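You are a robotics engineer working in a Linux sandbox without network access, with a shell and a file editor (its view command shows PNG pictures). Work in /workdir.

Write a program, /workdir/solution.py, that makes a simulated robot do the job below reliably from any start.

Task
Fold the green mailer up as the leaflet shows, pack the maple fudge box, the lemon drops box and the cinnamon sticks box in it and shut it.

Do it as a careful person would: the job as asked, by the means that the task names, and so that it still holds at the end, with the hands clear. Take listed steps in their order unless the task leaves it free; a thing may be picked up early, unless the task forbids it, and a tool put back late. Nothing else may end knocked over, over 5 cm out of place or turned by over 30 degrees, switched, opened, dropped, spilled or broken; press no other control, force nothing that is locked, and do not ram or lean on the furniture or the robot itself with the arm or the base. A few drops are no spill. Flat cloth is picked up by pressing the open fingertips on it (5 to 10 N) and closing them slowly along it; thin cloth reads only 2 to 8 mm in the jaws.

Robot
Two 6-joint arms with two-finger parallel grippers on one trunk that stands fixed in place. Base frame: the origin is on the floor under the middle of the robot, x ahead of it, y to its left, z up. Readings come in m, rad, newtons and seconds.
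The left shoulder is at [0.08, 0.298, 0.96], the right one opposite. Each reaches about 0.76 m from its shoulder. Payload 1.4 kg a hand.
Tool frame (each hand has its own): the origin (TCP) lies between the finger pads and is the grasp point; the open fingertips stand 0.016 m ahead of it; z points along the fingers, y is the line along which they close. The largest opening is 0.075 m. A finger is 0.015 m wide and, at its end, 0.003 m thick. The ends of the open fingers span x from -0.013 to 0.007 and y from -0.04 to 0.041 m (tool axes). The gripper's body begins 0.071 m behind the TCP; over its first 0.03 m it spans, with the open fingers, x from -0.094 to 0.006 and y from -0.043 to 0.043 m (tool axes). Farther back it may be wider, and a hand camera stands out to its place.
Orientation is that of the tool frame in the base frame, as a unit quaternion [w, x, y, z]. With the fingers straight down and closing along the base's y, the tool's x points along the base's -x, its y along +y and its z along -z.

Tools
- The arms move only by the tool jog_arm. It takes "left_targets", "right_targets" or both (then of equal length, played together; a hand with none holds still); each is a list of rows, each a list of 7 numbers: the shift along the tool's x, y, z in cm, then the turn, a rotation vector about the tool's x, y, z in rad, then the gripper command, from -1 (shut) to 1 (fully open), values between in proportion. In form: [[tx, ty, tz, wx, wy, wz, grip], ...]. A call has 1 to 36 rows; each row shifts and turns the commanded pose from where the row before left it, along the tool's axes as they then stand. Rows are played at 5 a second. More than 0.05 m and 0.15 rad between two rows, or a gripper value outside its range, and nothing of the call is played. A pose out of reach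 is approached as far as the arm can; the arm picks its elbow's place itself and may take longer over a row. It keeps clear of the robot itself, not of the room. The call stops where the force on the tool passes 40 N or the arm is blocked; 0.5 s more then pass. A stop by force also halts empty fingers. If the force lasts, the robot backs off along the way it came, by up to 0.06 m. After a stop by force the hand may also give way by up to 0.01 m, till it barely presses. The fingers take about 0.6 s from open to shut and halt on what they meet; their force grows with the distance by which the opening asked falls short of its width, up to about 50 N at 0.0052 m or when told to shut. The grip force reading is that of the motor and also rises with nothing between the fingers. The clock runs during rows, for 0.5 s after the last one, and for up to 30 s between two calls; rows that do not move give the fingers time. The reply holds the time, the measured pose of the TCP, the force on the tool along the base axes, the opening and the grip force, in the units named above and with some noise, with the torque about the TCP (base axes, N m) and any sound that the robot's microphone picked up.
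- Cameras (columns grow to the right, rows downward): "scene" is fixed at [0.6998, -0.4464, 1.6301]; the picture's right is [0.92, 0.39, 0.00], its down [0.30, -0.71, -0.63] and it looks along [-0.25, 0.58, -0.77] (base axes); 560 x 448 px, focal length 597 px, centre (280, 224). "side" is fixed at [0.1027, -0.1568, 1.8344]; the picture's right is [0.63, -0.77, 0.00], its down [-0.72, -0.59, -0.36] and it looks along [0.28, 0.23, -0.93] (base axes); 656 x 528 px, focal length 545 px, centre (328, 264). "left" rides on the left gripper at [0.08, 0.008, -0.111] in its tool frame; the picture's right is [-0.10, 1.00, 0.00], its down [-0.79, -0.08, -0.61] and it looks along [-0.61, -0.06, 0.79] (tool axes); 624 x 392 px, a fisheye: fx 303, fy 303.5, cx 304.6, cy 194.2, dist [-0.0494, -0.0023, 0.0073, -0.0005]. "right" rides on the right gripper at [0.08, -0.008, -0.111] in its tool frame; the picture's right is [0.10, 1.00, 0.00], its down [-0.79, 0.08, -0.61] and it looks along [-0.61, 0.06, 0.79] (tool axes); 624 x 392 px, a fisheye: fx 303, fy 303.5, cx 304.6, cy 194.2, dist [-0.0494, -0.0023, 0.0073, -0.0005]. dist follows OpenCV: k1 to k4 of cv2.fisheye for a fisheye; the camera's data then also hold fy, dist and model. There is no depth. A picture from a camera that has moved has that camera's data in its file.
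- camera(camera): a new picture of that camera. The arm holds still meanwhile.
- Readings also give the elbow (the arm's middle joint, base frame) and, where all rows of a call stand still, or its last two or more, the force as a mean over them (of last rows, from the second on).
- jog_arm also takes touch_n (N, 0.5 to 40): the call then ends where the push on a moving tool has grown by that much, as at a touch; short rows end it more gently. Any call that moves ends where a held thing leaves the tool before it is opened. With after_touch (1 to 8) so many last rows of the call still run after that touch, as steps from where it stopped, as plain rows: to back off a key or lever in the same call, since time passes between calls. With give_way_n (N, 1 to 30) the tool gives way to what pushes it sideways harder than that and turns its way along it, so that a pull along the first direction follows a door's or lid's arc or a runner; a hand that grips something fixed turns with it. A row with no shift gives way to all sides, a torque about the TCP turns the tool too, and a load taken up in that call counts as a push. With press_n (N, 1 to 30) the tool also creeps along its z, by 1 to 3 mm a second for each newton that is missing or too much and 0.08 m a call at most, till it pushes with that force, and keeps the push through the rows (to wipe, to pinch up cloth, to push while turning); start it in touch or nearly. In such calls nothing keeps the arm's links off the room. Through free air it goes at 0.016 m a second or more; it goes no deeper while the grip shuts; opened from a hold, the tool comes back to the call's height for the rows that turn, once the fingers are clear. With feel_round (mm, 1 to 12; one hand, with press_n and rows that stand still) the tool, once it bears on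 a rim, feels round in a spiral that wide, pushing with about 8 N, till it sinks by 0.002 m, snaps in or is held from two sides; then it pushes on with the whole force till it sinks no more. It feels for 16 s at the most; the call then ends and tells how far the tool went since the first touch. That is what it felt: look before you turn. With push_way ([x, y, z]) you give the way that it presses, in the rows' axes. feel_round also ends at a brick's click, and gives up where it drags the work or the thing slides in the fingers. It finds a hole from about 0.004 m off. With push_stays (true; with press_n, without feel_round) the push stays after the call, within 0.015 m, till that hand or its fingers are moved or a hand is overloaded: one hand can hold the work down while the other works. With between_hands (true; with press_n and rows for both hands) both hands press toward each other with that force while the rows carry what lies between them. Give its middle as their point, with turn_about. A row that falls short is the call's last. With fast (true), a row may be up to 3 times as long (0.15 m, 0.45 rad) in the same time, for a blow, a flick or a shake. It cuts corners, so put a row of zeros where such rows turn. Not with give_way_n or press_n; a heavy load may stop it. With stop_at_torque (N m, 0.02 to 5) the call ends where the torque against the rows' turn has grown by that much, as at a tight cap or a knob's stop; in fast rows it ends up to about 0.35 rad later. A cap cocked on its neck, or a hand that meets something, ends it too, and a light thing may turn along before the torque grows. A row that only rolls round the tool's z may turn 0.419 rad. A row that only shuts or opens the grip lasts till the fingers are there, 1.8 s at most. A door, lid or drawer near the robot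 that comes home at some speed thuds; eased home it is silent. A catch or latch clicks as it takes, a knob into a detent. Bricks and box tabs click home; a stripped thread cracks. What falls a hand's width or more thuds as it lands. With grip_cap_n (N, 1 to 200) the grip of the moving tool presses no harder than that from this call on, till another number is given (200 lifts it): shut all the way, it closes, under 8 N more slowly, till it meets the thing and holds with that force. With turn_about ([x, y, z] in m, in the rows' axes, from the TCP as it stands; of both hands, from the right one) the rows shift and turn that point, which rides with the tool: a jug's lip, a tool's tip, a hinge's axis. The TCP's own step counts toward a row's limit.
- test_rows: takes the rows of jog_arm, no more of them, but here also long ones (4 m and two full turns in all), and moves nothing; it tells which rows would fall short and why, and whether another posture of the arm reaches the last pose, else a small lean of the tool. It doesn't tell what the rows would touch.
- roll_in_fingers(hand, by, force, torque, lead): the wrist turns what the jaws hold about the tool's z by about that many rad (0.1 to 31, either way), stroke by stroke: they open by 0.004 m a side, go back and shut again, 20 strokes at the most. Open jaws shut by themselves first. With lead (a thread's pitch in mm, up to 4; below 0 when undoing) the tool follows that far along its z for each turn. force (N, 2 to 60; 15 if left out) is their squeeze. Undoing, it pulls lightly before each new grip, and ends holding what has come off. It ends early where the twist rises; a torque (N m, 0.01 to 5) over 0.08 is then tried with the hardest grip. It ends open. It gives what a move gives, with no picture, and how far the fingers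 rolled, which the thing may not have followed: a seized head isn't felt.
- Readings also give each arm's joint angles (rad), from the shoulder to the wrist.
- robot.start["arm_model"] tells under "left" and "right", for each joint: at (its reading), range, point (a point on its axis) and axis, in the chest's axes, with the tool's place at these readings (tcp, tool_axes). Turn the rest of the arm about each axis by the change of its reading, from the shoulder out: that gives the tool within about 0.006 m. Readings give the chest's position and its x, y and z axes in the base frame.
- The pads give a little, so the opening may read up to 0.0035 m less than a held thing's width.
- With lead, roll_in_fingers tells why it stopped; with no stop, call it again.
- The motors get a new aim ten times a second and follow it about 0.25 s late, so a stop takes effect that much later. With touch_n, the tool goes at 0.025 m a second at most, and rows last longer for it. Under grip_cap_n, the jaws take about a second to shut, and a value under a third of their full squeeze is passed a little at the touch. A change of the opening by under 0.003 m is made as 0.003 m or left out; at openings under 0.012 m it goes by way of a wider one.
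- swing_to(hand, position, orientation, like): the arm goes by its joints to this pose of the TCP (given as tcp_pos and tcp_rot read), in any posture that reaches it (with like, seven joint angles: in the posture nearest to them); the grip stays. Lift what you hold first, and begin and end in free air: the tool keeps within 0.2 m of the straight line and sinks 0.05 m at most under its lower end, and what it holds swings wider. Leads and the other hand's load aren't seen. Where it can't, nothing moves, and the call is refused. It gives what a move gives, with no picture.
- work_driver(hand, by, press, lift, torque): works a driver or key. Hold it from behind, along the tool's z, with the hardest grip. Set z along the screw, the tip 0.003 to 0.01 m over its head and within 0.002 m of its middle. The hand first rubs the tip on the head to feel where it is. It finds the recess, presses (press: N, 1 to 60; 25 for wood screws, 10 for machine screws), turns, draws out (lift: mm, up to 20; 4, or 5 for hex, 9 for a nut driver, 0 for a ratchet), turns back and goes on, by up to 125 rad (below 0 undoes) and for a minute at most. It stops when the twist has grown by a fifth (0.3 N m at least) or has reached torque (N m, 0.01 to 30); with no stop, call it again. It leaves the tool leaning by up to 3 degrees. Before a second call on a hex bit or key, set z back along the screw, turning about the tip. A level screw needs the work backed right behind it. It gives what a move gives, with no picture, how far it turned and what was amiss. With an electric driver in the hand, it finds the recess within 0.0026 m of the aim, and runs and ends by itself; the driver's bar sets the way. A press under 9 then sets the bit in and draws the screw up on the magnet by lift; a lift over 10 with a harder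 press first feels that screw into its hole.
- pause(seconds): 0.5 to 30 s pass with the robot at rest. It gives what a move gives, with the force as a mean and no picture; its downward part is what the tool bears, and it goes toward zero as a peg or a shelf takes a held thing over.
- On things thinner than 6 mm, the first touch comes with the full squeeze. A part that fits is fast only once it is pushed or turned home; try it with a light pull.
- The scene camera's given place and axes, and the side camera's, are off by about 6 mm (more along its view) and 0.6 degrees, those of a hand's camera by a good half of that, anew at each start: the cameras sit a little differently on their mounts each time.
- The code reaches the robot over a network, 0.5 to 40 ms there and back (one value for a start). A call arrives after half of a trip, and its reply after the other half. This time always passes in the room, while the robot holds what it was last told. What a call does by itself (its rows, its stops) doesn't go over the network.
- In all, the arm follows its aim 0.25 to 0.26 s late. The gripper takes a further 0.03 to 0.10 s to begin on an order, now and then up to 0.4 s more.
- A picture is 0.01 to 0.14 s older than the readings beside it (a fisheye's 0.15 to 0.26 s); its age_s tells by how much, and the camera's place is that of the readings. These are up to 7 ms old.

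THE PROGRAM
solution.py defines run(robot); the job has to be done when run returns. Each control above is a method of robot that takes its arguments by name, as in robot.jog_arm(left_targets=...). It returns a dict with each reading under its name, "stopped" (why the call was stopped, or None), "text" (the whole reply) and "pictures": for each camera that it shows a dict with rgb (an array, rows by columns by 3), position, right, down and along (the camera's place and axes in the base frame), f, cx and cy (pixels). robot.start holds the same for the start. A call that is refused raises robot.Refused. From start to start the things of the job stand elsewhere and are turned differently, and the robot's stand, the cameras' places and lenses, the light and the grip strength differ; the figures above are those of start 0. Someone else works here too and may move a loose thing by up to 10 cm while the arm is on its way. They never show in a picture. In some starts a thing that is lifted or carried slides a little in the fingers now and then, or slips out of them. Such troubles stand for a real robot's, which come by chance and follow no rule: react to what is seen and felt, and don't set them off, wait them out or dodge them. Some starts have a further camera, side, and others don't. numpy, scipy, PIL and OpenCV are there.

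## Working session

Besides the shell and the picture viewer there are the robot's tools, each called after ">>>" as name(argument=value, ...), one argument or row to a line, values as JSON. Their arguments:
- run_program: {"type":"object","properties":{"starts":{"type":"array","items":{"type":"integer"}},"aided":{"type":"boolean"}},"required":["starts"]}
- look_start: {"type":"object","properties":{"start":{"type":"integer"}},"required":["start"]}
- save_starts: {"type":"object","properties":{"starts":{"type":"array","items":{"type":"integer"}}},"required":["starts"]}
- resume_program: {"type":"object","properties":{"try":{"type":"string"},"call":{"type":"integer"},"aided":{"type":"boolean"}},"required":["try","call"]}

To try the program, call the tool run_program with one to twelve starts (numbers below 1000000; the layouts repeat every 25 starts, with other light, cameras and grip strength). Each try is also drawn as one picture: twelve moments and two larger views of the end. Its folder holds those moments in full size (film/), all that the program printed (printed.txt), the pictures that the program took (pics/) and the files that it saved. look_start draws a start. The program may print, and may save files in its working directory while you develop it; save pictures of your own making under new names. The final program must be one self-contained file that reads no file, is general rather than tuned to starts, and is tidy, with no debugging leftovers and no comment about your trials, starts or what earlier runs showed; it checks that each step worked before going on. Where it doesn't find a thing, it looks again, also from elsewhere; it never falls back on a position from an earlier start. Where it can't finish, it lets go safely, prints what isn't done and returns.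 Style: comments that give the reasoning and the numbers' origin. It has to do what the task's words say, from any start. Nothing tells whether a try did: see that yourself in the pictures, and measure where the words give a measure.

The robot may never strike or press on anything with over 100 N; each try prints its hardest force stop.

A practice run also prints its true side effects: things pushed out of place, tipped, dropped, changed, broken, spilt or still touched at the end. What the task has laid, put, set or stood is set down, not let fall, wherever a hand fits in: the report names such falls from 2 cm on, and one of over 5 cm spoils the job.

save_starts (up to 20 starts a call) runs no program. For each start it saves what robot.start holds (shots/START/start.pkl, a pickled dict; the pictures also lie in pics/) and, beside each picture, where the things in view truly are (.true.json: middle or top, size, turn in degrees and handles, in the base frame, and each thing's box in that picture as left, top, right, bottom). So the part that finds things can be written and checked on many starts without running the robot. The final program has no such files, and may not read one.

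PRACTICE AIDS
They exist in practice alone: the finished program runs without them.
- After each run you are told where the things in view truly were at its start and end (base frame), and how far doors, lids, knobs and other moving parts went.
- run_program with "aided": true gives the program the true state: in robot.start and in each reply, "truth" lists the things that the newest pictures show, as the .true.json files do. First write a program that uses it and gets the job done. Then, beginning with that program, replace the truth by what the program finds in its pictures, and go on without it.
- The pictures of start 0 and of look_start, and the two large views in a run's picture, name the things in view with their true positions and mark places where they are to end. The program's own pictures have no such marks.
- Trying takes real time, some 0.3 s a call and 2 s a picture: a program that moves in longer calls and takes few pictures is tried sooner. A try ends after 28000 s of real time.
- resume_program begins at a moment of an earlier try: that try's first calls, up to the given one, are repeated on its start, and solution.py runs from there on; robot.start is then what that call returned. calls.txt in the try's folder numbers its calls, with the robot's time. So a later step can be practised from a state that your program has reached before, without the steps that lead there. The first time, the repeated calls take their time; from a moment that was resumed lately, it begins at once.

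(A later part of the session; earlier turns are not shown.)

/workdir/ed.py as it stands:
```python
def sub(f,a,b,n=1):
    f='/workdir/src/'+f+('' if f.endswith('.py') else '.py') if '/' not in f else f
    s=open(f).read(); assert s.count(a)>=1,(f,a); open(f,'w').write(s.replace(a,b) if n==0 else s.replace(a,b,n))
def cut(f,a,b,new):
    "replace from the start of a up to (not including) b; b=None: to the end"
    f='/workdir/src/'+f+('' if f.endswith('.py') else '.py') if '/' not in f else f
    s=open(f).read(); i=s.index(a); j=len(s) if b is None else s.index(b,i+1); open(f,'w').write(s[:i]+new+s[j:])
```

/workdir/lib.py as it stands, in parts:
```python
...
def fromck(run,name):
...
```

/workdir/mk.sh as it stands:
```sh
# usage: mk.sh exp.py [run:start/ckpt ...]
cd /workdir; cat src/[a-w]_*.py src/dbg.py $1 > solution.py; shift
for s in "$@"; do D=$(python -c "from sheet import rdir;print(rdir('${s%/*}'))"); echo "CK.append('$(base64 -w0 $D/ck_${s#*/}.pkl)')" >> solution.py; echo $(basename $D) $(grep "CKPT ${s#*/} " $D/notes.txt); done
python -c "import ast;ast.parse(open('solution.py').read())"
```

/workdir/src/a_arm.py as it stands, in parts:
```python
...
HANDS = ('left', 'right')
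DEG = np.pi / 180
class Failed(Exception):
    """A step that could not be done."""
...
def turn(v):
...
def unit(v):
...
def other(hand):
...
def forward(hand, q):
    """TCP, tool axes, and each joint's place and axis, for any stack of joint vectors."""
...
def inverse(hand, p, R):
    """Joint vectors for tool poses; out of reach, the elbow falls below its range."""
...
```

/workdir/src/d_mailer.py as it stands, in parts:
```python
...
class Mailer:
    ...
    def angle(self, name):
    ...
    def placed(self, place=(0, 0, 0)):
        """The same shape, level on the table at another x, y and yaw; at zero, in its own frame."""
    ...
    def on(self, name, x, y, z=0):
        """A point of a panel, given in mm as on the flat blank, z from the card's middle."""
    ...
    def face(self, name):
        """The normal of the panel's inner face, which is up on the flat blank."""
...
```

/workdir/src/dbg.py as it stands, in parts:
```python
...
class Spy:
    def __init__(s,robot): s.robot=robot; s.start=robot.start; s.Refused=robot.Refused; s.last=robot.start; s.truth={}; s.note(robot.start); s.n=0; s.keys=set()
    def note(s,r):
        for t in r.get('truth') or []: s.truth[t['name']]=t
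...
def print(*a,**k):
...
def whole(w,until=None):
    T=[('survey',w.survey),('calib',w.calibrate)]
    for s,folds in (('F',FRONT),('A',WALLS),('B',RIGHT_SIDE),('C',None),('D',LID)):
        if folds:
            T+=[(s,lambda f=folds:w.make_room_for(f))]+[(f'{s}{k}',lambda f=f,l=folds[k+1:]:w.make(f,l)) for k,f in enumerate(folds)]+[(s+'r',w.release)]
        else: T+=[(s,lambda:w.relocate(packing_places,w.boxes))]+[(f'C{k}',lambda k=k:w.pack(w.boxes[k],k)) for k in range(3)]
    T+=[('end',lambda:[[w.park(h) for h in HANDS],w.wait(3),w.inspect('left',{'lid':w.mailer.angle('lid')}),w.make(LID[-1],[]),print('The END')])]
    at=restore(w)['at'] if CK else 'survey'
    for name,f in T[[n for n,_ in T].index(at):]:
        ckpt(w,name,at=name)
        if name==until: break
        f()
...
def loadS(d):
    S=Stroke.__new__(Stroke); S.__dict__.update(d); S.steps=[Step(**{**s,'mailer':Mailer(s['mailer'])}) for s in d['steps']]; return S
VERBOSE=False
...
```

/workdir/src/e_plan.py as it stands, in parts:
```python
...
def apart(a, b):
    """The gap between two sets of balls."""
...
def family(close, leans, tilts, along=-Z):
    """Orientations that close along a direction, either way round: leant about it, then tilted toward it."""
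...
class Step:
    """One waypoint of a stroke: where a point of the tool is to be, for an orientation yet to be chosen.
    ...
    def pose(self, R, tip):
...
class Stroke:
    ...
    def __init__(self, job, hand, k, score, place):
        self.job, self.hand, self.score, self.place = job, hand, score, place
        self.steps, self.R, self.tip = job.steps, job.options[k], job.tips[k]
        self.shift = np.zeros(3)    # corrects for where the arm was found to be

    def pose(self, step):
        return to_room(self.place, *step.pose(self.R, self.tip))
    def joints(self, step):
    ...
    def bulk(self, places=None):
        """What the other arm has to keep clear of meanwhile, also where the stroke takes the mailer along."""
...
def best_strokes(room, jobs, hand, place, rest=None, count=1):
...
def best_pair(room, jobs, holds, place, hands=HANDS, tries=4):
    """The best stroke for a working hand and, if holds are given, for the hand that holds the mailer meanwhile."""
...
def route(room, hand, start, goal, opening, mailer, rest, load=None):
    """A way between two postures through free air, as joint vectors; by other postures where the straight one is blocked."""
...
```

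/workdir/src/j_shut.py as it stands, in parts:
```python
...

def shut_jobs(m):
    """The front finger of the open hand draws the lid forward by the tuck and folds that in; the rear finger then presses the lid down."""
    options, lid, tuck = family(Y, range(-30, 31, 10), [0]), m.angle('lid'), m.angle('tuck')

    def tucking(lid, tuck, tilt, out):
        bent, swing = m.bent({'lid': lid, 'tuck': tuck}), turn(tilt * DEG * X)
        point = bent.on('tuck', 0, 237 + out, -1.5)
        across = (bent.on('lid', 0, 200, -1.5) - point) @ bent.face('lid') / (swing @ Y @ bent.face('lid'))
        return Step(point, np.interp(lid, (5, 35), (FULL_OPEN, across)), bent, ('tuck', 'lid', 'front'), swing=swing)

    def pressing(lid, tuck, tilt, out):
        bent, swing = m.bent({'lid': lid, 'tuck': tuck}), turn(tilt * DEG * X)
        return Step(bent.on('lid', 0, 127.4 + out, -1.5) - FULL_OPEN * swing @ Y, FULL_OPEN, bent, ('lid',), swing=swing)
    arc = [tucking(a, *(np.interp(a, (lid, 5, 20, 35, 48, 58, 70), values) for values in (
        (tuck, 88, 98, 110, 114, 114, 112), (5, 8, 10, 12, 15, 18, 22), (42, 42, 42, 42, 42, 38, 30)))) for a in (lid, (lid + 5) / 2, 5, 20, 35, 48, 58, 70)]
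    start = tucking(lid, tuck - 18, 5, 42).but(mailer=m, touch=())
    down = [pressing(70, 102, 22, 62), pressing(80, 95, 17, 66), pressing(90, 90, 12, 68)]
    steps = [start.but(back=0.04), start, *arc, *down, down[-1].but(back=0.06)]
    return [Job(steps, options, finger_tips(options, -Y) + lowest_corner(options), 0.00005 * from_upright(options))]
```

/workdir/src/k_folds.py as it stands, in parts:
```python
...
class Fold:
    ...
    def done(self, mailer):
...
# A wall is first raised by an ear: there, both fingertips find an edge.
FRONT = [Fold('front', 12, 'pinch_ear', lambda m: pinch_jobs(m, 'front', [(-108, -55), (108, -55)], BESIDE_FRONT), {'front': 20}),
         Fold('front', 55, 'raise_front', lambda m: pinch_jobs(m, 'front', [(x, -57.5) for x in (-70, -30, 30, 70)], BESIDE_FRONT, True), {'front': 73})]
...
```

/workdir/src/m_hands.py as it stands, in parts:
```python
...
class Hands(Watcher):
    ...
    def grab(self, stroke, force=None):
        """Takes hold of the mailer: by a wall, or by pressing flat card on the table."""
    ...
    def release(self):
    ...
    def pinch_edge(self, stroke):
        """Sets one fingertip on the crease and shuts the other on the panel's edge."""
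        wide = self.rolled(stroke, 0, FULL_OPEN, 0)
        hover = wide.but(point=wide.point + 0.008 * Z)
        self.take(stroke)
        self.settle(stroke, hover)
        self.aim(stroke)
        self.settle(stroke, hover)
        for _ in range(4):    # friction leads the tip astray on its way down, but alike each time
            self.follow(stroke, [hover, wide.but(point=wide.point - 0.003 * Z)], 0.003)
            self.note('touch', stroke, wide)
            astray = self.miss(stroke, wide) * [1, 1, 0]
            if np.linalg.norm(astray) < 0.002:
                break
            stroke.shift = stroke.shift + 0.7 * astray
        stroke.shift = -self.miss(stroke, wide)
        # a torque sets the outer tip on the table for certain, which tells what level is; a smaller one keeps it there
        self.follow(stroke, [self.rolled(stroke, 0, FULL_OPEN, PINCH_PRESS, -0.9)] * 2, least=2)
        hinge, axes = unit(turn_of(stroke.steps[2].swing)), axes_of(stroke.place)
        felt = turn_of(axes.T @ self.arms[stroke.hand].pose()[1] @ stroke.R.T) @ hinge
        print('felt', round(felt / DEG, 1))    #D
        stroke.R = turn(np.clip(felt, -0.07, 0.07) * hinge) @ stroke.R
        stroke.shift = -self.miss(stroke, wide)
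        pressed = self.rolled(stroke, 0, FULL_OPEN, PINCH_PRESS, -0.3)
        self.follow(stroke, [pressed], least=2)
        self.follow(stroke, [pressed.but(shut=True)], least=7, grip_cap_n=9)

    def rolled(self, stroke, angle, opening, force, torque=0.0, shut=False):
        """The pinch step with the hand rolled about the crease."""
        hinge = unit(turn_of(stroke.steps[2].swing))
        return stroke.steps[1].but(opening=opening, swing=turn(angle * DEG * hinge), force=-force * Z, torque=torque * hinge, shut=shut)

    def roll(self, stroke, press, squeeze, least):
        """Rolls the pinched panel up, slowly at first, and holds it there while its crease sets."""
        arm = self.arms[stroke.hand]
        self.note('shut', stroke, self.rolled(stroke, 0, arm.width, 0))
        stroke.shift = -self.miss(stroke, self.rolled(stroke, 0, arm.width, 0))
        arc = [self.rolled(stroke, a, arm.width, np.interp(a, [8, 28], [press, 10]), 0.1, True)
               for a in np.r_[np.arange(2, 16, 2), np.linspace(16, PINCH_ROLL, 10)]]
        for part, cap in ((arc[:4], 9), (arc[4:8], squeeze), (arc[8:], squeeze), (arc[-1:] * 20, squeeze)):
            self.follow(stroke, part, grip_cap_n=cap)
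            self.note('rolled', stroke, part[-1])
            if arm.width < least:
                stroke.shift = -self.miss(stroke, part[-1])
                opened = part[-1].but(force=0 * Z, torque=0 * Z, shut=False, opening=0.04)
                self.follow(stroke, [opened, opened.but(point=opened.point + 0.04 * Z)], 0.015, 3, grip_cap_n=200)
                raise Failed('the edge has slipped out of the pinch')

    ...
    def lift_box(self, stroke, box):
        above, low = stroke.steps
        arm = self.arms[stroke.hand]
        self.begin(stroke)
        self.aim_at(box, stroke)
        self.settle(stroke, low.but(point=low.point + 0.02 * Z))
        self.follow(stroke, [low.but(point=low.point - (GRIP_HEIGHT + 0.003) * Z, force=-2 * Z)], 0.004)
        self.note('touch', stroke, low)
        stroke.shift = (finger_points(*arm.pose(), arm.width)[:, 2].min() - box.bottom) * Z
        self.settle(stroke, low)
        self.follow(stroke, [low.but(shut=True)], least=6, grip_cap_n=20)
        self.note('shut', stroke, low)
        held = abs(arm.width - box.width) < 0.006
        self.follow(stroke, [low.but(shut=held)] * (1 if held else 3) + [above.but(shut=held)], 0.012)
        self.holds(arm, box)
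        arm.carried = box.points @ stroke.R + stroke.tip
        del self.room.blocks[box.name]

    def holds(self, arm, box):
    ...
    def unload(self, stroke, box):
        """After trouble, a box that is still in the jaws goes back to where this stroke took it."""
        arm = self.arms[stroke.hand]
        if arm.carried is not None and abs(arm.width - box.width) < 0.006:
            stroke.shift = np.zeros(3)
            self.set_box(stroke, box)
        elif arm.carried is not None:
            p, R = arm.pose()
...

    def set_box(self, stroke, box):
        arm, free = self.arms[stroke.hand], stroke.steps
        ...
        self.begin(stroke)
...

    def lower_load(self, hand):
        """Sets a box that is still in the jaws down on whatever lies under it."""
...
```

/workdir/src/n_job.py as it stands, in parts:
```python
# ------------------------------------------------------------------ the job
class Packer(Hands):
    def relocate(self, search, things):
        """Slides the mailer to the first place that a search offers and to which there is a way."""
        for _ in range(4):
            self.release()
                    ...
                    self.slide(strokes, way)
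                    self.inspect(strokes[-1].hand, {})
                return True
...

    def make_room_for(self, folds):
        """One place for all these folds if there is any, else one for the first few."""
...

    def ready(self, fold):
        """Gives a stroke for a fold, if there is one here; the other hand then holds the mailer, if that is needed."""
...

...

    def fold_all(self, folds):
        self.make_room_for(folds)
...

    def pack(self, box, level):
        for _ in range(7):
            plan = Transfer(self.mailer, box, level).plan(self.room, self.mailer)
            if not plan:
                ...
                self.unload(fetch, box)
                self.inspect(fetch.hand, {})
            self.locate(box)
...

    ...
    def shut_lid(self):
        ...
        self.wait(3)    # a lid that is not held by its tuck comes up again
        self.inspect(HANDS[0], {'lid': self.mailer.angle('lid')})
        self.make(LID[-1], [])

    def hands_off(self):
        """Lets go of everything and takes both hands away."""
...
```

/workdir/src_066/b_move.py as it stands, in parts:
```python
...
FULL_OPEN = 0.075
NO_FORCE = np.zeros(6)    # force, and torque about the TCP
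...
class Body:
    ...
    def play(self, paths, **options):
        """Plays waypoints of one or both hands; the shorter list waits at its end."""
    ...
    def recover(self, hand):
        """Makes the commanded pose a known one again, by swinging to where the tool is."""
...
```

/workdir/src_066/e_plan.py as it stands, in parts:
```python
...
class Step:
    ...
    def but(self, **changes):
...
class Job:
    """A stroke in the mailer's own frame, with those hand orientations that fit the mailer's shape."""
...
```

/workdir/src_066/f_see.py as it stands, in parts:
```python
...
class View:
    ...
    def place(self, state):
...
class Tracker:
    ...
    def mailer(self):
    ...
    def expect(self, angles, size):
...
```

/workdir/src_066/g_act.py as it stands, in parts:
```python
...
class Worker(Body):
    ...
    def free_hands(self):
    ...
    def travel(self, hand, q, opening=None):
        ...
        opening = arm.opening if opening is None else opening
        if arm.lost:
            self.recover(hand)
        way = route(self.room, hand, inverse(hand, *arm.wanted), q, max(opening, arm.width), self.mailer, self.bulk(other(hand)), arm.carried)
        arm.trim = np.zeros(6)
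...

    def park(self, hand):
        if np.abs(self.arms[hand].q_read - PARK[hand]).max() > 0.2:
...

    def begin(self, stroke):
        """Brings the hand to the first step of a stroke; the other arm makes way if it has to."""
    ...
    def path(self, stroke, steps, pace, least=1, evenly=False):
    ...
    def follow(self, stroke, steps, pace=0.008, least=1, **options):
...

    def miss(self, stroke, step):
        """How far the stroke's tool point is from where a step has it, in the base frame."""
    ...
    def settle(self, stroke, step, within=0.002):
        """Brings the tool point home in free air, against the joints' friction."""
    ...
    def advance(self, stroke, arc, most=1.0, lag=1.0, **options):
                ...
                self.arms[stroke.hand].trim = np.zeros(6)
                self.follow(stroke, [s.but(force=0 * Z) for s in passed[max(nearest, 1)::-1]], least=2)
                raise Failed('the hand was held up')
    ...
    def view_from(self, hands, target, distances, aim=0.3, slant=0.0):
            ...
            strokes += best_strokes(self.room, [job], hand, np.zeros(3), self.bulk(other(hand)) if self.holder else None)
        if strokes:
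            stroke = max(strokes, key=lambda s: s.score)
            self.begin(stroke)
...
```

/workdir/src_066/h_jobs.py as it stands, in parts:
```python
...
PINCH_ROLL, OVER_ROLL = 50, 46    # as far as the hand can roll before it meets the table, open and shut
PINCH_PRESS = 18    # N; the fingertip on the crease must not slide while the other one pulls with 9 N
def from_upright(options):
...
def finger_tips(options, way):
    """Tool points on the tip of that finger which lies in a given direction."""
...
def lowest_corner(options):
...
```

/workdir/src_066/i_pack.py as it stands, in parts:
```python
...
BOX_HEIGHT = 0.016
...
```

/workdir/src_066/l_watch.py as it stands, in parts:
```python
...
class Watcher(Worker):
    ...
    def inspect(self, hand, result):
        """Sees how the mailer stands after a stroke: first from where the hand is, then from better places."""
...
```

```bash
cd /workdir && cat > /tmp/p3.py <<'E'
import sys; sys.path.insert(0,'/workdir')
from ed import *
cut('g_act',"        if arm.lost:\n            self.recover(hand)\n        way","    def park(",'''        for _ in range(3):    # where a row falls short, the way is planned anew from there
            if arm.lost:
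                self.recover(hand)
            way = route(self.room, hand, inverse(hand, *arm.wanted), q, max(opening, arm.width), self.mailer, self.bulk(other(hand)), arm.carried)
            arm.trim = np.zeros(6)
            went = self.play({hand: [(*forward(hand, x)[:2], opening, NO_FORCE) for x in way]})
            if self.stopped:
                raise Failed(f'the {hand} arm was stopped on its way')
            if np.linalg.norm(arm.pose()[0] - arm.wanted[0]) < 0.04 if went else np.abs(arm.joints() - q).max() < 0.08:
                return
            arm.lost |= went
        raise Failed(f'the {hand} arm has not arrived')

''')
cut('g_act',"        if strokes:\n            stroke = max","    def note(",'''        for stroke in sorted(strokes, key=lambda s: -s.score):
            try:
                self.begin(stroke)
                return stroke.hand
            except Failed as trouble:
                print(f'While taking the camera round: {trouble}.')
        return None

''')
sub('g_act',"    def miss(self",'''    def allowed(self, stroke, steps):
        """Whether the robot would play these steps in full. A push is asked for as a pose that may lie too near the trunk."""
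        arm = copy.copy(self.arms[stroke.hand])
        rows = [row for waypoint in self.path(stroke, steps, 1) for row in arm.rows(*waypoint)]
        return stroke.hand + ' hand would fall short' not in self.robot.test_rows(**{stroke.hand + '_targets': rows[:36]})

    def miss(self''')
sub('e_plan',"        self.shift = np.zeros(3)    # corrects for where the arm was found to be\n","        self.shift = np.zeros(3)    # corrects for where the arm was found to be\n        self.press = PINCH_PRESS    # the most that a pinch may press with\n")
sub('m_hands',"force=-force * Z, torque=torque * hinge","force=-min(force, stroke.press) * Z, torque=torque * hinge")
sub('m_hands',"        # a torque sets the outer tip",'''        pushes = ((0, PINCH_PRESS, -0.9), (8, PINCH_PRESS, 0.1), (18, 14, 0.1), (28, 10, 0.1), (PINCH_ROLL, 10, 0.1))
        while stroke.press > 10 and not self.allowed(stroke, [self.rolled(stroke, a, 0.07, *push) for a, *push in pushes]):
            stroke.press -= 2
        print('press', stroke.press)    #D
        # a torque sets the outer tip''')
sub('m_hands',"for a in np.r_[np.arange(2, 16, 2), np.linspace(16, PINCH_ROLL, 10)]]","for a in np.arange(2, PINCH_ROLL + 1, 2)]")
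sub('m_hands',"((arc[:4], 9), (arc[4:8], squeeze), (arc[8:], squeeze), (arc[-1:] * 20, squeeze))","((arc[:4], 9), (arc[4:8], squeeze), (arc[8:16], squeeze), (arc[16:], squeeze), (arc[-1:] * 20, squeeze))")
sub('k_folds',"[(-108, -55), (108, -55)]","[(-105, -55), (105, -55)]")
sub('m_hands',"        self.settle(stroke, low)\n        self.follow(stroke, [low.but(shut=True)], least=6, grip_cap_n=20)",'''        print('    height', round(stroke.shift[2] * 1000))    #D
        if stroke.shift[2] > 0.7 * BOX_HEIGHT:
            self.follow(stroke, [above], 0.012)
            raise Failed('a finger has come down on it')
        self.settle(stroke, low)
        self.follow(stroke, [low.but(shut=True)], least=6, grip_cap_n=20)''')
cut('m_hands',"        if arm.carried is not None and abs(arm.width - box.width) < 0.006:","    def set_box",'''        if arm.carried is None:
            return
        try:
            self.holds(arm, box)
            stroke.shift = np.zeros(3)
            self.set_box(stroke, box)
        except Failed as trouble:
            print(f'While putting the {box.name} box back: {trouble}.')
            box.place = np.r_[arm.pose()[0][:2], box.place[2]]
            if abs(arm.width - box.width) < 0.006:
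                self.lower_load(stroke.hand)
            arm.carried = None

''')
cut('n_job',"    def ready(self","    def fold_all",'''    def review(self, hand, result):
        """Inspects the mailer; if it is not made out, once more with both hands out of the way."""
        try:
            self.inspect(hand, result)
        except Failed as trouble:
            print(f'While looking: {trouble}.')
            self.hands_off()
            self.inspect(other(hand), result)

    def ready(self, fold, tries):
        """Gives a stroke for a fold, if there is one here; the other hand then holds the mailer, if that is needed."""
        def jobs():    # after some tries, the next best strokes get their turn
            found = fold.jobs(self.mailer.placed())
            for job in found:
                job.cost = job.cost + self.chance.uniform(0, 0.002 * max(tries - 2, 0))
            return found
        if self.holder and fold.holds and other(self.holder.hand) in fold.hands:
            rest = self.bulk(self.holder.hand)
            for stroke in best_strokes(self.room, jobs(), other(self.holder.hand), self.mailer.place, rest, 3):
                if apart(stroke.bulk(), rest) > 0.012:
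                    return stroke
        self.release()
        _, stroke, hold = best_pair(self.room, jobs(), fold.holds and fold.holds(self.mailer.placed()), self.mailer.place, fold.hands)
        if hold:
            self.park(stroke.hand)
            self.grab(hold)
        return stroke

    def make(self, fold, later):
        """Works on a crease until the pictures show it folded."""
        for tries in range(12):
            if fold.done(self.mailer):
                return
            stroke, result = None, {}
            try:
                stroke = self.ready(fold, tries)
                if not stroke:
                    self.make_room_for([fold, *later])
                    continue
                print(f'--- {fold.name} {fold.act} {stroke.hand} {stroke.score * 1000:.0f}')    #D
                result = fold.result
                getattr(self, fold.act)(stroke)
            except NoPlace:
                raise
            except Failed as trouble:
                print(f'While folding the {fold.name}: {trouble}.')
                result = {} if isinstance(trouble, Moved) else result
            self.review(stroke.hand if stroke else self.free_hands()[0], result)
            if fold.locks and fold.done(self.mailer):
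                self.eyes.expect(fold.result, 1)
        if not fold.done(self.mailer):
            raise Failed(f'the {fold.name} does not stay folded')

''')
sub('n_job',"self.inspect(strokes[-1].hand, {})","self.review(strokes[-1].hand, {})",0)
sub('n_job',"self.inspect(fetch.hand, {})","self.review(fetch.hand, {})")
sub('n_job',"self.inspect(HANDS[0], {'lid'","self.review(HANDS[0], {'lid'")
sub('n_job',"class Packer(Hands):\n","class Packer(Hands):\n    chance = np.random.default_rng(0)\n\n")
sub('n_job',"for _ in range(7):\n            plan","for _ in range(10):\n            plan")
sub('dbg',"S.__dict__.update(d); S.steps","S.press=18; S.__dict__.update(d); S.steps")
E
python /tmp/p3.py; grep -h "touch:" runs/066_start{29,32,33,36,40}/notes.txt | tail -22; echo "def main(w): whole(w,until='A')" > x_f.py; sh mk.sh x_f.py; python lint.py
```

```text
  761 touch: off [3 7 -8] w 74.9 F [4 10 7] Ft [-7 -33 4]  moved [-2 1 1]
  794 touch: off [0 -1 -2] w 74.9 F [-3 -2 8] Ft [-18 -24 3]  moved [-2 1 1]
  830 touch: off [-16 -6 -3] rot [-1 4 0] w 74.5 F [2 0 8] Ft [336 120 26]  moved [-2 0 1]
  866 touch: off [-1 -3 -2] rot [1 -3 0] w 74.9 F [0 0 9] lid=-38 moved [-4 0 2]
  95 touch: off [-1 -1 1] w 74.8 F [0 -2 9]  moved [-4 -6 0]
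  117 touch: off [1 -1 0] w 74.5 F [1 -2 9]  moved [-4 -6 0]
  144 touch: off [0 2 0] w 75.1 F [-1 -1 10]  moved [-11 2 0]
  196 touch: off [0 -1 2] w 75.1 F [-1 0 3]  moved [-2 -6 0]
  221 touch: off [-1 0 2] w 74.8 F [2 0 7]  moved [-2 -7 0]
  248 touch: off [0 2 2] w 74.5 F [0 1 3] Ft [4 13 2]  moved [-3 -7 0]
  249 touch: off [0 0 2] w 74.5 F [-1 2 2] Ft [4 13 2]  moved [-3 -7 0]
  780 touch: off [2 1 -4] w 74.8 F [1 0 8] Ft [-2 -2 -3] innerL=98 moved [-2 -6 0]
  817 touch: off [1 1 -3] w 74.8 F [-2 0 6] Ft [-6 -8 -1]  moved [-2 -7 0]
  852 touch: off [0 -2 -2] w 74.8 F [1 6 10] Ft [5 13 1]  moved [-2 -7 0]
  48 touch: off [1 -1 0] w 75.0 F [0 -1 3] Ft [7 -2 0]  moved [6 -5 0]
  70 touch: off [0 0 1] w 75.0 F [1 0 5]  moved [6 -3 -1]
  128 touch: off [-1 0 1] w 74.5 F [1 -1 6] Ft [0 4 -1]  moved [4 5 0]
  154 touch: off [1 -1 0] w 75.0 F [0 2 4] Ft [1 3 0]  moved [5 5 -1]
  175 touch: off [0 -1 0] w 75.0 F [-2 0 3]  moved [4 5 -1]
  741 touch: off [-1 3 -8] w 74.5 F [-1 -4 7] Ft [1 5 -1]  moved [1 5 0]
  778 touch: off [-20 -6 -6] rot [-1 4 0] w 74.7 F [-7 -4 17] Ft [314 75 30]  moved [1 5 0]
  812 touch: off [-4 0 -3] w 75.0 F [-1 -1 8]  moved [1 4 0]
unknown self attrs {'__dict__', 'judged', 'chance', 'aimed'}
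unused globals ['Panel', 'VERBOSE', 'cmp', 'run', 'snap', 'sync', 'true_box']
unused methods ['__getattr__', 'ang', 'frame']
unused attrs []
```

```bash
cd /workdir && sed -i "s/at=restore(w)\['at'\] if CK else 'survey'/at=restore(w)['at'] if CK and w.robot.start['clock']>0 else 'survey'/" src/dbg.py; for s in 33 29 50; do echo == $s; awk '/--- lid shut/{f=1} f' runs/066_start$s/notes.txt | cut -c1-170 | head -42; done
```

```text
== 33
--- lid shut left 9
   look 1093 left 1  [-4 3 -1] [2 -1 -1] 
  1097 arc: off [0 0 4] w 74.9 F [1 6 2] Ft [-3 -6 -3]  moved [-1 -2 1]
  1101 arc: off [0 2 1] w 74.9 F [0 6 2] Ft [-4 -7 -6] lid=-20 tuck=80 moved [-1 -2 1]
  1105 arc: off [-2 -1 0] w 74.9 F [-3 4 3] Ft [-4 -9 -8] lid=2 tuck=88 moved [-1 -2 1]
  1108 arc: off [0 -2 -1] w 58.9 F [-2 4 3] Ft [-6 -3 -8] lid=17 tuck=99 moved [-1 -2 1]
  1111 arc: off [2 1 1] w 44.5 F [-3 3 3] Ft [-5 1 -8] lid=32 tuck=110
  1113 arc: off [2 2 4] w 47.6 F [-1 0 6] Ft [-6 3 -11] lid=41 tuck=115
  1114 arc: off [3 2 2] w 48.0 F [-2 1 6] Ft [-6 5 -13] lid=52
  lag left 14 [0.01 0.02 0.04 -0.05 0.03 0]
Stopped: stopped in row 2 (left hand): the held thing left the tool; the comman
  1115 arc: off [3 7 5] w 42.5 F [-1 -1 2] lid=62 moved [0 3 1]
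  1117 arc: off [2 14 8] rot [3 0 0] w 74.9 F [1 2 4] Ft [0 3 -5] lid=53 tuck=101 moved [0 4 2]
  1118 arc: off [1 26 12] rot [6 0 0] w 74.9 F [0 -5 7] Ft [-1 2 -8]  TILT2 moved [0 4 1]
While folding the lid: the hand was held up.
   1124 see0 509/654 ['lid 22'] [-2 -2 -1]  | lid=22 tuck=70
--- lid shut left 12
   look 1128 left 1  [2 1 0] [-2 -2 -1] 
  1131 arc: off [-2 -7 1] w 56.2 F [1 4 2] Ft [0 -1 -3] lid=26 tuck=89 moved [-2 2 1]
  1134 arc: off [1 -1 -1] w 65.1 F [-2 -5 -3] lid=24 tuck=70 moved [0 9 3]
  1136 arc: off [0 0 -1] w 74.9 F [-1 -5 -3]  moved [0 9 3]
  1139 arc: off [-1 -1 1] w 58.9 F [1 5 1] Ft [-1 -3 -2]  moved [0 9 3]
  1143 arc: off [-1 -1 1] w 44.5 F [1 2 3] Ft [-1 0 -3] lid=40 tuck=95 moved [0 10 3]
  1145 arc: off [-2 1 1] w 47.2 F [2 2 4] Ft [-1 0 -3] lid=51 tuck=100 moved [0 11 2]
  1146 arc: off [-2 0 3] w 47.2 F [2 2 3] Ft [-1 -1 -5] lid=60 tuck=96 moved [0 11 2]
  1147 arc: off [-1 5 2] w 43.7 F [1 2 4] Ft [1 -1 -6] front=91 lid=69 tuck=94 moved [0 14 2]
  1148 arc: off [2 12 2] rot [3 0 0] w 74.9 F [1 5 0] Ft [1 -1 -4] lid=64 tuck=85 moved [0 14 2]
  1149 arc: off [3 11 2] rot [3 -1 1] w 74.9 F [-2 -3 2] Ft [2 -1 -4] lid=74 tuck=70 moved [1 11 2]
  1150 arc: off [3 8 1] w 74.9 F [-1 -2 4] Ft [0 -2 -3] lid=85 tuck=63 moved [1 9 2]
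  1151 pressed: off [3 7 1] w 74.9 F [0 -2 3] Ft [0 -2 -3]  moved [1 9 2]
   1156 see0 297/422 ['lid 55'] [-1 -3 -1] innerL:98>102 | lid=54
--- lid shut left -1
   look 1159 left 1  [0 0 -1] [-1 -3 -1] innerL:98>102
  1163 arc: off [0 -1 1] w 46.8 F [-1 1 2] lid=62 tuck=78 moved [-4 22 1]
  1168 arc: off [0 0 0] w 46.8 F [-3 -5 -2] Ft [-3 -2 0] lid=51 tuck=70 moved [-4 24 2]
  1173 arc: off [-1 -1 1] w 74.5 F [-3 -6 -3]  moved [-4 24 2]
  1176 arc: off [3 0 -3] w 56.6 F [3 5 0]  moved [-4 24 2]
  1179 arc: off [2 2 -1] w 44.1 F [4 5 1] Ft [-4 -3 -1]  moved [-4 24 2]
  1181 arc: off [1 -2 0] w 53.0 F [0 2 2] Ft [-3 -1 -1] lid=54 moved [-4 25 2]
  1184 arc: off [-1 -1 0] w 49.9 F [-1 1 4] lid=68 moved [-9 58 3]
  1185 arc: off [1 3 0] w 44.1 F [0 1 3]  moved [-8 59 3]
  1186 arc: off [2 6 1] w 74.9 F [-2 2 4] lid=66 tuck=72 moved [-9 68 3]
== 29
--- lid shut left 9
   look 1038 left 1  [1 1 -1] [-2 4 0] 
  1040 arc: off [-2 0 3] w 74.7 F [4 7 4] Ft [-2 -3 -2] lid=-38 moved [5 1 0]
  1044 arc: off [4 1 2] w 74.5 F [4 6 3] Ft [0 -2 -3] back=91 lid=-18 tuck=77 moved [5 1 0]
  1048 arc: off [1 0 1] w 74.5 F [3 5 3] Ft [-2 -3 -4] lid=5 tuck=88 moved [5 1 0]
  1051 arc: off [1 -2 0] w 59.1 F [4 3 4] Ft [0 -1 -3] lid=21 tuck=96 moved [5 1 0]
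  1054 arc: off [1 3 3] w 44.8 F [3 3 3] Ft [2 1 -4] lid=31 tuck=112 moved [4 2 0]
  1056 arc: off [3 3 0] w 49.6 F [-2 -1 8] Ft [2 2 -5] lid=46 tuck=113 moved [6 5 1]
  1057 arc: off [1 0 1] w 46.9 F [0 -1 6] Ft [2 2 -5] lid=57 tuck=111 moved [6 6 1]
  1058 arc: off [3 3 2] w 43.5 F [0 0 7] Ft [3 2 -6] lid=67 moved [6 5 1]
  1059 arc: off [1 12 2] rot [3 0 1] w 74.9 F [0 3 4] Ft [2 0 -5] lid=62 tuck=107 moved [6 6 1]
  1060 arc: off [3 12 3] rot [3 0 2] w 74.9 F [-2 -2 2] Ft [0 0 -4] lid=71 tuck=104 moved [6 2 1]
  1061 arc: off [1 6 1] w 74.9 F [-4 -1 3] Ft [1 1 -4] lid=88 tuck=92 moved [6 -2 1]
  1062 pressed: off [1 5 1] w 74.9 F [-4 -1 3] Ft [1 1 -4]  moved [6 -2 1]
   1067 see0 389/450 ['lid 90'] [-3 4 0]  | 
CKPT Dr call 1067 clock 1470.3 wall 1610
CKPT end call 1067 clock 1470.3 wall 1610
   1073 see0 393/466 ['lid 89'] [-3 4 0]  | 
The END
calls 1073 wall 1619 cpu 93
== 50
--- lid shut left 10
   look 1130 left 1  [-2 -1 -1] [-11 -2 0] innerL:96>102 innerR:95>101
  1134 arc: off [1 -1 6] w 75.0 F [0 7 2]  moved [-3 11 0]
  1138 arc: off [2 2 1] w 74.9 F [0 6 2] lid=-19 tuck=78 moved [-3 11 0]
  1142 arc: off [0 -1 -1] w 75.0 F [-1 4 2] Ft [0 -3 -3] lid=3 tuck=91 moved [-3 11 0]
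  1145 arc: off [0 -2 -1] w 58.3 F [-1 4 3] Ft [1 3 -1] lid=18 tuck=101 moved [-3 11 0]
  1148 arc: off [-1 -1 -1] w 46.5 F [-1 2 3] Ft [0 0 -4] lid=34 tuck=113 moved [-3 11 0]
  1150 arc: off [1 3 5] w 47.3 F [-2 0 7] Ft [3 3 -8] lid=40 tuck=115 moved [-2 16 0]
  1151 arc: off [2 3 2] w 46.9 F [-2 1 5] Ft [5 5 -9] lid=54 tuck=113 moved [-1 18 0]
  lag left 10 [-0.02 0 0.02 -0.01 0.05 0.02]
Stopped: stopped in row 2 (left hand): the held thing left the tool; the comman
  1152 arc: off [3 6 2] w 43.5 F [-1 0 2] lid=65 moved [-1 19 0]
  1154 arc: off [4 11 7] w 75.0 F [-1 4 2] Ft [0 1 -6] lid=56 tuck=98 moved [-1 19 0]
  1155 arc: off [2 12 3] w 75.0 F [0 -1 0] Ft [-2 1 -5] lid=70 tuck=78 moved [-1 18 0]
  1156 arc: off [1 9 2] w 75.0 F [2 0 1] Ft [-2 -1 -5] lid=83 tuck=67 moved [-1 17 0]
  1157 pressed: off [1 7 2] w 75.0 F [1 -1 2] Ft [-2 -1 -5]  moved [-1 16 0]
   1162 see0 361/454 ['lid 51'] [-11 -2 0] innerL:96>102 innerR:95>101 | lid=50
--- lid shut left -1
   look 1166 left 1  [2 2 -1] [-11 -2 0] innerR:95>101
  1170 arc: off [-1 -1 2] w 49.0 F [0 0 3] Ft [-1 -3 -2] lid=60 tuck=81 moved [-2 29 0]
  1174 arc: off [0 1 -1] w 49.0 F [-3 -4 -1] lid=50 tuck=70 moved [-2 31 1]
  1179 arc: off [-2 3 0] w 75.0 F [-3 -5 -2]  moved [-2 31 1]
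  1182 arc: off [1 -1 1] w 57.0 F [2 5 1] Ft [-3 -3 -2]  moved [-2 31 1]
  1185 arc: off [-1 -1 0] w 46.9 F [2 4 1]  moved [-2 31 1]
  1187 arc: off [0 -2 0] w 53.0 F [0 1 3] Ft [-4 -3 -2] lid=57 moved [-2 31 1]
  1190 arc: off [-3 -3 1] w 50.2 F [-1 0 4] lid=67 moved [-2 32 1]
  1191 arc: off [-2 2 2] w 44.3 F [-1 1 3] lid=74 tuck=71 moved [-2 32 1]
  1192 arc: off [5 9 2] w 75.0 F [-2 1 3] Ft [-3 -2 -2] lid=72 tuck=69 moved [-2 32 1]
  1193 arc: off [4 7 0] w 75.0 F [-3 -3 1] lid=81 moved [-1 28 0]
  1194 arc: off [5 8 4] w 75.0 F [-1 -3 5] Ft [-4 -2 -4] lid=85 tuck=61 moved [-1 28 0]
  1195 pressed: off [4 8 4] w 75.0 F [0 -2 5] Ft [-4 -2 -4]  moved [-1 28 0]
   1200 see0 334/428 ['lid 58'] [-11 -3 1] innerL:96>102 innerR:95>101 | lid=59
--- lid shut left -1
   look 1203 left 1 NO MATCH [0 0 0] [-12 -3 1] lid:53>58 innerR:95>101
   look 1205 left 3 NO MATCH [0 0 0] [-12 -3 1] lid:53>58 innerR:95>101
While folding the lid: the mailer is not where it was.
   1209 see0 447/531 [] [-11 -2 1] innerR:95>101 | lid=53
FAILED there is no place at which the lid can be folded
calls 1210 wall 1825 cpu 102
```

```bash
cd /workdir && cat > /tmp/p4.py <<'E'
import sys; sys.path.insert(0,'/workdir')
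from ed import *
cut('j_shut',"def shut_jobs",None,'''def shut_jobs(m):
    """The front finger of the open hand draws the lid forward by the tuck and folds that in; the rear finger then presses the lid down.

    Below 62 degrees the tuck would spring out of the thumb notch, so the jaws let it go in small steps while the lid is kept down."""
    options, lid, tuck = family(Y, range(-30, 31, 10), [0]), m.angle('lid'), m.angle('tuck')

    def at(lid, tuck, squeeze=0.0, opening=None):
        bent, swing = m.bent({'lid': lid, 'tuck': tuck}), turn(np.interp(lid, (-38, 35, 70, 90), (5, 12, 21, 12)) * DEG * X)
        front, rear = bent.on('tuck', 0, np.interp(lid, (48, 58, 70), (279, 275, 267)), -1.5), bent.on('lid', 0, 200, -1.5)
        force = -np.interp(lid, (25, 70), (0, 6)) * Z    # what the lid's crease takes
        if opening is None:
            across = (rear - front) @ bent.face('lid') / (swing @ Y @ bent.face('lid'))
            return Step(front, FULL_OPEN + squeeze * (across - FULL_OPEN), bent, ('tuck', 'lid', 'front'), swing=swing, force=force)
        span, force = opening * swing @ Y, 8 * unit(bent.face('lid') - Z)
        return Step(rear - span, opening, bent, ('tuck', 'lid', 'front'), swing=swing, force=force, torque=np.cross(span, force))
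    first = np.clip(lid, 5, 35)    # a lid that has been down before stands farther forward
    arc = [at(*key) for key in ((lid, tuck), ((lid + first) / 2, (tuck + 88) / 2), (first, 88), ((first + 35) / 2, 98, 0.5),
                                (35, 110, 1), (48, 114, 1), (58, 114, 1), *[(70, 112, 1)] * 3)]
    down = [at(a, b, opening=mm / 1000) for a, b, mm in ((70, 110, 48), (70, 105, 52), (71, 102, 56), (72, 101, 60), (74, 99, 65),
                                                         (77, 97, 70), (82, 94, 75), (90, 90, 75))]
    start = at(lid, tuck - 18).but(mailer=m, touch=(), force=0 * Z)
    steps = [start.but(back=0.04), start, *arc, *down, down[-1].but(back=0.06, force=0 * Z, torque=0 * Z)]
    return [Job(steps, options, finger_tips(options, -Y) + lowest_corner(options), 0.00005 * from_upright(options))]
''')
sub('g_act',"s.but(force=0 * Z) for s in passed","s.but(force=0 * Z, torque=0 * Z) for s in passed")
E
python /tmp/p4.py; cat > t36.py <<'E'
from lib import *
w=fromck('66:33','D3')
for L in (-38,22,35,54):
    m=w.mailer.placed().bent({'lid':L})
    J=shut_jobs(m); print(L,len(J[0].kept),(J[0].spare*1000).round(),[round(s.opening*1000) for s in J[0].steps]); 
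    if L==-38:
        for s in J[0].steps: print((s.point*1000-[0,0,750]).round(),s.force.round(1))
    q,a,_=best_pair(w.room,J,None,w.mailer.place); print(q,a and a.hand)
E
python t36.py
```

```text
-38 14 [10 11 11 11 11 11 1 1 11 11 11 11 11 10] [75, 75, 75, 75, 75, 59, 45, 47, 47, 44, 44, 44, 48, 52, 56, 60, 65, 70, 75, 75, 75]
[0 120 198] [0 0 0]
[0 120 198] [0 0 0]
[0 107 194] [0 0 0]
[0 55 198] [0 0 0]
[0 9 182] [0 0 0]
[0 -15 158] [0 0 0]
[0 -29 130] [0 0 -1.3]
[0 -37 108] [0 0 -3.1]
[0 -41 95] [0 0 -4.4]
[0 -45 82] [0 0 -6]
[0 -45 82] [0 0 -6]
[0 -45 82] [0 0 -6]
[0 -54 83] [0 -1.5 -7.9]
[0 -58 81] [0 -1.5 -7.9]
[0 -62 79] [0 -1.4 -7.9]
[0 -66 77] [0 -1.3 -7.9]
[0 -72 74] [0 -1.2 -7.9]
[0 -79 70] [0 -1 -7.9]
[0 -86 65] [0 -0.6 -8]
[0 -88 60] [0 -0.1 -8]
[0 -88 60] [0 0 0]
0.007366109845077056 left
22 14 [12 12 12 12 12 11 1 1 11 12 12 12 12 12] [75, 75, 75, 75, 75, 60, 45, 47, 47, 44, 44, 44, 48, 52, 56, 60, 65, 70, 75, 75, 75]
0.012 left
35 14 [12 12 12 12 12 11 1 1 11 12 12 12 12 12] [75, 75, 75, 75, 75, 61, 45, 47, 47, 44, 44, 44, 48, 52, 56, 60, 65, 70, 75, 75, 75]
0.012 left
54 14 [12 12 12 12 12 11 1 1 11 12 12 12 12 12] [75, 75, 75, 75, 75, 61, 45, 47, 47, 44, 44, 44, 48, 52, 56, 60, 65, 70, 75, 75, 75]
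0.012 left
```

```bash
cd /workdir && sh mk.sh x_run.py && python lint.py && cp -r src src_070
```

```text
unknown self attrs {'chance', '__dict__'}
unused globals ['Panel', 'VERBOSE', 'cmp', 'run', 'snap', 'sync']
unused methods ['__getattr__', 'ang', 'frame']
unused attrs []
```

>>> run_program(
  starts=[27,38,44,43,29,34,39,28,50,42,33,30],
  aided=true,
)

```text
start 27: the program ran to its end; ended at 262 s after 148 calls; force stops 0; side effects: none; picture: runs/070_start27/film.png
truly, at the start (base frame, m): green mailer middle [0.242, 0.212, 0.751], turned -25.0 degrees; maple fudge box middle [0.44, -0.098, 0.774], turned -45.0 degrees; green mailer inside top [0.244, 0.216, 0.753], turned -25.0 degrees; lemon drops box middle [0.502, -0.035, 0.774], turned -45.0 degrees; cinnamon sticks box middle [0.564, 0.027, 0.774], turned -45.0 degrees; green mailer back wall middle [0.282, 0.296, 0.751], turned to -0.0 degrees (shut 90.0, open 0.0); green mailer right back ear middle [0.385, 0.245, 0.751], turned to 0.0 degrees (shut 90.0, open 0.0); green mailer lid middle [0.32, 0.378, 0.751], turned to -0.0 degrees (shut 90.0, open 0.0); green mailer right outer wall middle [0.359, 0.157, 0.751], turned to -0.0 degrees (shut 90.0, open 0.0); green mailer right lid wing middle [0.418, 0.331, 0.751], turned to 0.0 degrees (shut 90.0, open 0.0); green mailer left back ear middle [0.177, 0.344, 0.751], turned to 0.0 degrees (shut 90.0, open 0.0); green mailer right wall top middle [0.394, 0.141, 0.751], turned to 0.0 degrees (shut 90.0, open 0.0); green mailer front wall middle [0.203, 0.129, 0.751], turned to 0.0 degrees (shut 90.0, open 0.0); green mailer left outer wall middle [0.126, 0.267, 0.751], turned to -0.0 degrees (shut 90.0, open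 0.0); green mailer left lid wing middle [0.222, 0.423, 0.751], turned to 0.0 degrees (shut 90.0, open 0.0); green mailer right front ear middle [0.308, 0.081, 0.751], turned to -0.0 degrees (shut 90.0, open 0.0)
truly, at the end (base frame, m): green mailer middle [0.322, 0.174, 0.752], turned 0.0 degrees; maple fudge box middle [0.44, -0.098, 0.774], turned -45.0 degrees; green mailer inside top [0.321, 0.178, 0.753], turned 0.0 degrees; lemon drops box middle [0.502, -0.035, 0.774], turned -45.0 degrees; cinnamon sticks box middle [0.564, 0.027, 0.774], turned -45.0 degrees; green mailer tuck flap middle [0.32, 0.443, 0.752], turned to 0.4 degrees (shut 90.0, open 0.0); green mailer left lid wing middle [0.212, 0.355, 0.752], turned to 0.3 degrees (shut 90.0, open 0.0); green mailer lid middle [0.321, 0.356, 0.752], turned to -0.0 degrees (shut 90.0, open 0.0); green mailer left back ear middle [0.206, 0.264, 0.752], turned to 0.1 degrees (shut 90.0, open 0.0); mailer leaflet middle [0.553, 0.485, 0.883], turned -44.0 degrees; green mailer right lid wing middle [0.429, 0.356, 0.752], turned to 0.3 degrees (shut 90.0, open 0.0); green mailer back wall middle [0.321, 0.266, 0.752], turned to 0.0 degrees (shut 90.0, open 0.0)
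truly, parts that move: green mailer back wall turns from 90 (shut) to 0 (open) degrees: -0 at the start, -0.3 to 1.5 on the way, 0 at the end; green mailer right back ear turns from 90 (shut) to 0 (open) degrees: 0 at the start, 0 to 0.4 on the way, 0.3 at the end; green mailer lid turns from 90 (shut) to 0 (open) degrees: -0 at the start, -0 to -0 on the way, -0 at the end; green mailer right outer wall turns from 90 (shut) to 0 (open) degrees: -0 at the start, -0 to 0.8 on the way, 0 at the end; green mailer right lid wing turns from 90 (shut) to 0 (open) degrees: 0 at the start, 0 to 0.4 on the way, 0.3 at the end; green mailer left back ear turns from 90 (shut) to 0 (open) degrees: 0 at the start, 0 to 0.1 on the way, 0.1 at the end; green mailer right wall top turns from 90 (shut) to 0 (open) degrees: 0 at the start, -0.5 to 0.9 on the way, -0.1 at the end; green mailer front wall turns from 90 (shut) to 0 (open) degrees: 0 at the start, 0 to 119.6 on the way, 67.7 at the end
FAILED there is no place at which the inner L can be folded
calls 148 wall 233 cpu 28

start 38: the program ran to its end; ended at 601 s after 407 calls; force stops 2, the hardest at 40 N; side effects: none; picture: runs/070_start38/film.png
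truly, at the start (base frame, m): green mailer middle [0.28, 0.19, 0.751], turned -17.0 degrees; maple fudge box middle [0.475, -0.133, 0.774], turned -45.0 degrees; green mailer inside top [0.281, 0.194, 0.753], turned -17.0 degrees; lemon drops box middle [0.537, -0.071, 0.774], turned -45.0 degrees; cinnamon sticks box middle [0.6, -0.008, 0.774], turned -45.0 degrees; green mailer front wall middle [0.253, 0.103, 0.751], turned to 0.0 degrees (shut 90.0, open 0.0); green mailer back wall middle [0.307, 0.279, 0.751], turned to -0.0 degrees (shut 90.0, open 0.0); green mailer right outer wall middle [0.403, 0.153, 0.751], turned to -0.0 degrees (shut 90.0, open 0.0); green mailer right front ear middle [0.364, 0.07, 0.751], turned to -0.0 degrees (shut 90.0, open 0.0); green mailer left outer wall middle [0.157, 0.228, 0.751], turned to -0.0 degrees (shut 90.0, open 0.0); green mailer left front ear middle [0.143, 0.137, 0.751], turned to -0.0 degrees (shut 90.0, open 0.0); green mailer right back ear middle [0.416, 0.244, 0.751], turned to 0.0 degrees (shut 90.0, open 0.0); green mailer right wall top middle [0.441, 0.142, 0.751], turned to 0.0 degrees (shut 90.0, open 0.0); presents board middle [0.537, -0.071, 0.758], turned -45.0 degrees; green mailer left back ear middle [0.196, 0.311, 0.751], turned to 0.0 degrees (shut 90.0, open 0.0); green mailer left wall top middle [0.119, 0.239, 0.751], turned to 0.0 degrees (shut 90.0, open 0.0)
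truly, at the end (base frame, m): green mailer middle [0.294, 0.175, 0.754], turned -89.0 degrees; maple fudge box middle [0.479, -0.144, 0.774], turned -45.0 degrees; green mailer inside top [0.298, 0.175, 0.756], turned -89.0 degrees; lemon drops box middle [0.542, -0.082, 0.774], turned -45.0 degrees; cinnamon sticks box middle [0.604, -0.02, 0.774], turned -45.0 degrees; green mailer left inner wall middle [0.292, 0.38, 0.762], turned to 15.1 degrees (shut 90.0, open 0.0); green mailer left front ear middle [0.208, 0.281, 0.785], turned to -47.5 degrees (shut 90.0, open 0.0); green mailer left lid wing middle [0.415, 0.284, 0.859], turned to 1.0 degrees (shut 90.0, open 0.0); green mailer left wall top middle [0.292, 0.343, 0.754], turned to -1.5 degrees (shut 90.0, open 0.0); green mailer left outer wall middle [0.293, 0.304, 0.755], turned to -0.4 degrees (shut 90.0, open 0.0); green mailer left back ear middle [0.367, 0.291, 0.781], turned to 1.0 degrees (shut 90.0, open 0.0); green mailer tuck flap middle [0.463, 0.177, 0.932], turned to 0.1 degrees (shut 90.0, open 0.0); green mailer front wall middle [0.227, 0.174, 0.791], turned to 69.8 degrees (shut 90.0, open 0.0); green mailer lid middle [0.417, 0.176, 0.858], turned to 1.0 degrees (shut 90.0, open 0.0)
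truly, parts that move: green mailer front wall turns from 90 (shut) to 0 (open) degrees: 0 at the start, 0 to 120.3 on the way, 69.8 at the end; green mailer back wall turns from 90 (shut) to 0 (open) degrees: -0 at the start, -0.7 to 68.1 on the way, 60.4 at the end; green mailer right outer wall turns from 90 (shut) to 0 (open) degrees: -0 at the start, -0.4 to 2.3 on the way, 0.8 at the end; green mailer right front ear turns from 90 (shut) to 0 (open) degrees: -0 at the start, -0 to 2.7 on the way, 0.3 at the end; green mailer left outer wall turns from 90 (shut) to 0 (open) degrees: -0 at the start, -7.1 to 0.6 on the way, -0.4 at the end; green mailer left front ear turns from 90 (shut) to 0 (open) degrees: -0 at the start, -116.2 to 0.4 on the way, -47.5 at the end; green mailer right back ear turns from 90 (shut) to 0 (open) degrees: 0 at the start, 0 to 4 on the way, 0 at the end; green mailer right wall top turns from 90 (shut) to 0 (open) degrees: 0 at the start, -1.5 to 4.4 on the way, -0.1 at the end
While moving the mailer: the mailer is not where it was.
While folding the back: the mailer is not where it was.
While looking: the mailer is not to be recognised.
FAILED the mailer is not to be recognised
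calls 407 wall 528 cpu 49

start 44: the program ran to its end; ended at 2141 s after 1659 calls; force stops 2, the hardest at 40 N; side effects: gift board was pushed out of place; picture: runs/070_start44/film.png
truly, at the start (base frame, m): green mailer middle [0.283, 0.173, 0.751], turned -41.0 degrees; maple fudge box middle [0.475, -0.133, 0.774], turned -45.0 degrees; green mailer inside top [0.285, 0.176, 0.753], turned -41.0 degrees; lemon drops box middle [0.537, -0.071, 0.774], turned -45.0 degrees; cinnamon sticks box middle [0.6, -0.008, 0.774], turned -45.0 degrees; green mailer back wall middle [0.344, 0.242, 0.751], turned to -0.0 degrees (shut 90.0, open 0.0); green mailer right back ear middle [0.429, 0.165, 0.751], turned to 0.0 degrees (shut 90.0, open 0.0); green mailer lid middle [0.403, 0.31, 0.751], turned to -0.0 degrees (shut 90.0, open 0.0); green mailer left back ear middle [0.256, 0.317, 0.751], turned to 0.0 degrees (shut 90.0, open 0.0); green mailer right outer wall middle [0.379, 0.088, 0.751], turned to -0.0 degrees (shut 90.0, open 0.0); green mailer left outer wall middle [0.186, 0.258, 0.751], turned to -0.0 degrees (shut 90.0, open 0.0); green mailer right lid wing middle [0.484, 0.238, 0.751], turned to 0.0 degrees (shut 90.0, open 0.0); green mailer front wall middle [0.222, 0.104, 0.751], turned to 0.0 degrees (shut 90.0, open 0.0); green mailer left lid wing middle [0.322, 0.381, 0.751], turned to 0.0 degrees (shut 90.0, open 0.0); green mailer right wall top middle [0.408, 0.062, 0.751], turned to 0.0 degrees (shut 90.0, open 0.0); green mailer left wall top middle [0.157, 0.284, 0.751], turned to 0.0 degrees (shut 90.0, open 0.0)
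truly, at the end (base frame, m): green mailer middle [0.44, 0.096, 0.751], turned -71.0 degrees; lemon drops box middle [0.432, 0.093, 0.777], turned 110.0 degrees; cinnamon sticks box middle [0.432, 0.101, 0.793], turned -70.0 degrees
truly, parts that move: green mailer back wall turns from 90 (shut) to 0 (open) degrees: -0 at the start, -0.7 to 94.6 on the way, 90.4 at the end; green mailer right back ear turns from 90 (shut) to 0 (open) degrees: 0 at the start, -77.7 to 159.9 on the way, 89.5 at the end; green mailer lid turns from 90 (shut) to 0 (open) degrees: -0 at the start, -68.9 to 85.1 on the way, 56.6 at the end; green mailer left back ear turns from 90 (shut) to 0 (open) degrees: 0 at the start, -77.7 to 142.1 on the way, 89.5 at the end; green mailer right outer wall turns from 90 (shut) to 0 (open) degrees: -0 at the start, -43.8 to 90.5 on the way, 89.7 at the end; green mailer left outer wall turns from 90 (shut) to 0 (open) degrees: -0 at the start, -0.1 to 90.4 on the way, 89.7 at the end; green mailer right lid wing turns from 90 (shut) to 0 (open) degrees: 0 at the start, -25 to 164.7 on the way, 96.4 at the end; green mailer front wall turns from 90 (shut) to 0 (open) degrees: 0 at the start, 0 to 161.6 on the way, 90.6 at the end
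While packing the maple fudge box: it is not where it was.
While packing the lemon drops box: it is not where it was.
While packing the cinnamon sticks box: it is not where it was.
While folding the lid: the hand was held up.
While folding the lid: the mailer is not where it was.
FAILED the lid does not stay folded
calls 1659 wall 2023 cpu 168

start 43: the program ran to its end; ended at 1686 s after 1234 calls; force stops 1, the hardest at 40 N; side effects: none; picture: runs/070_start43/film.png
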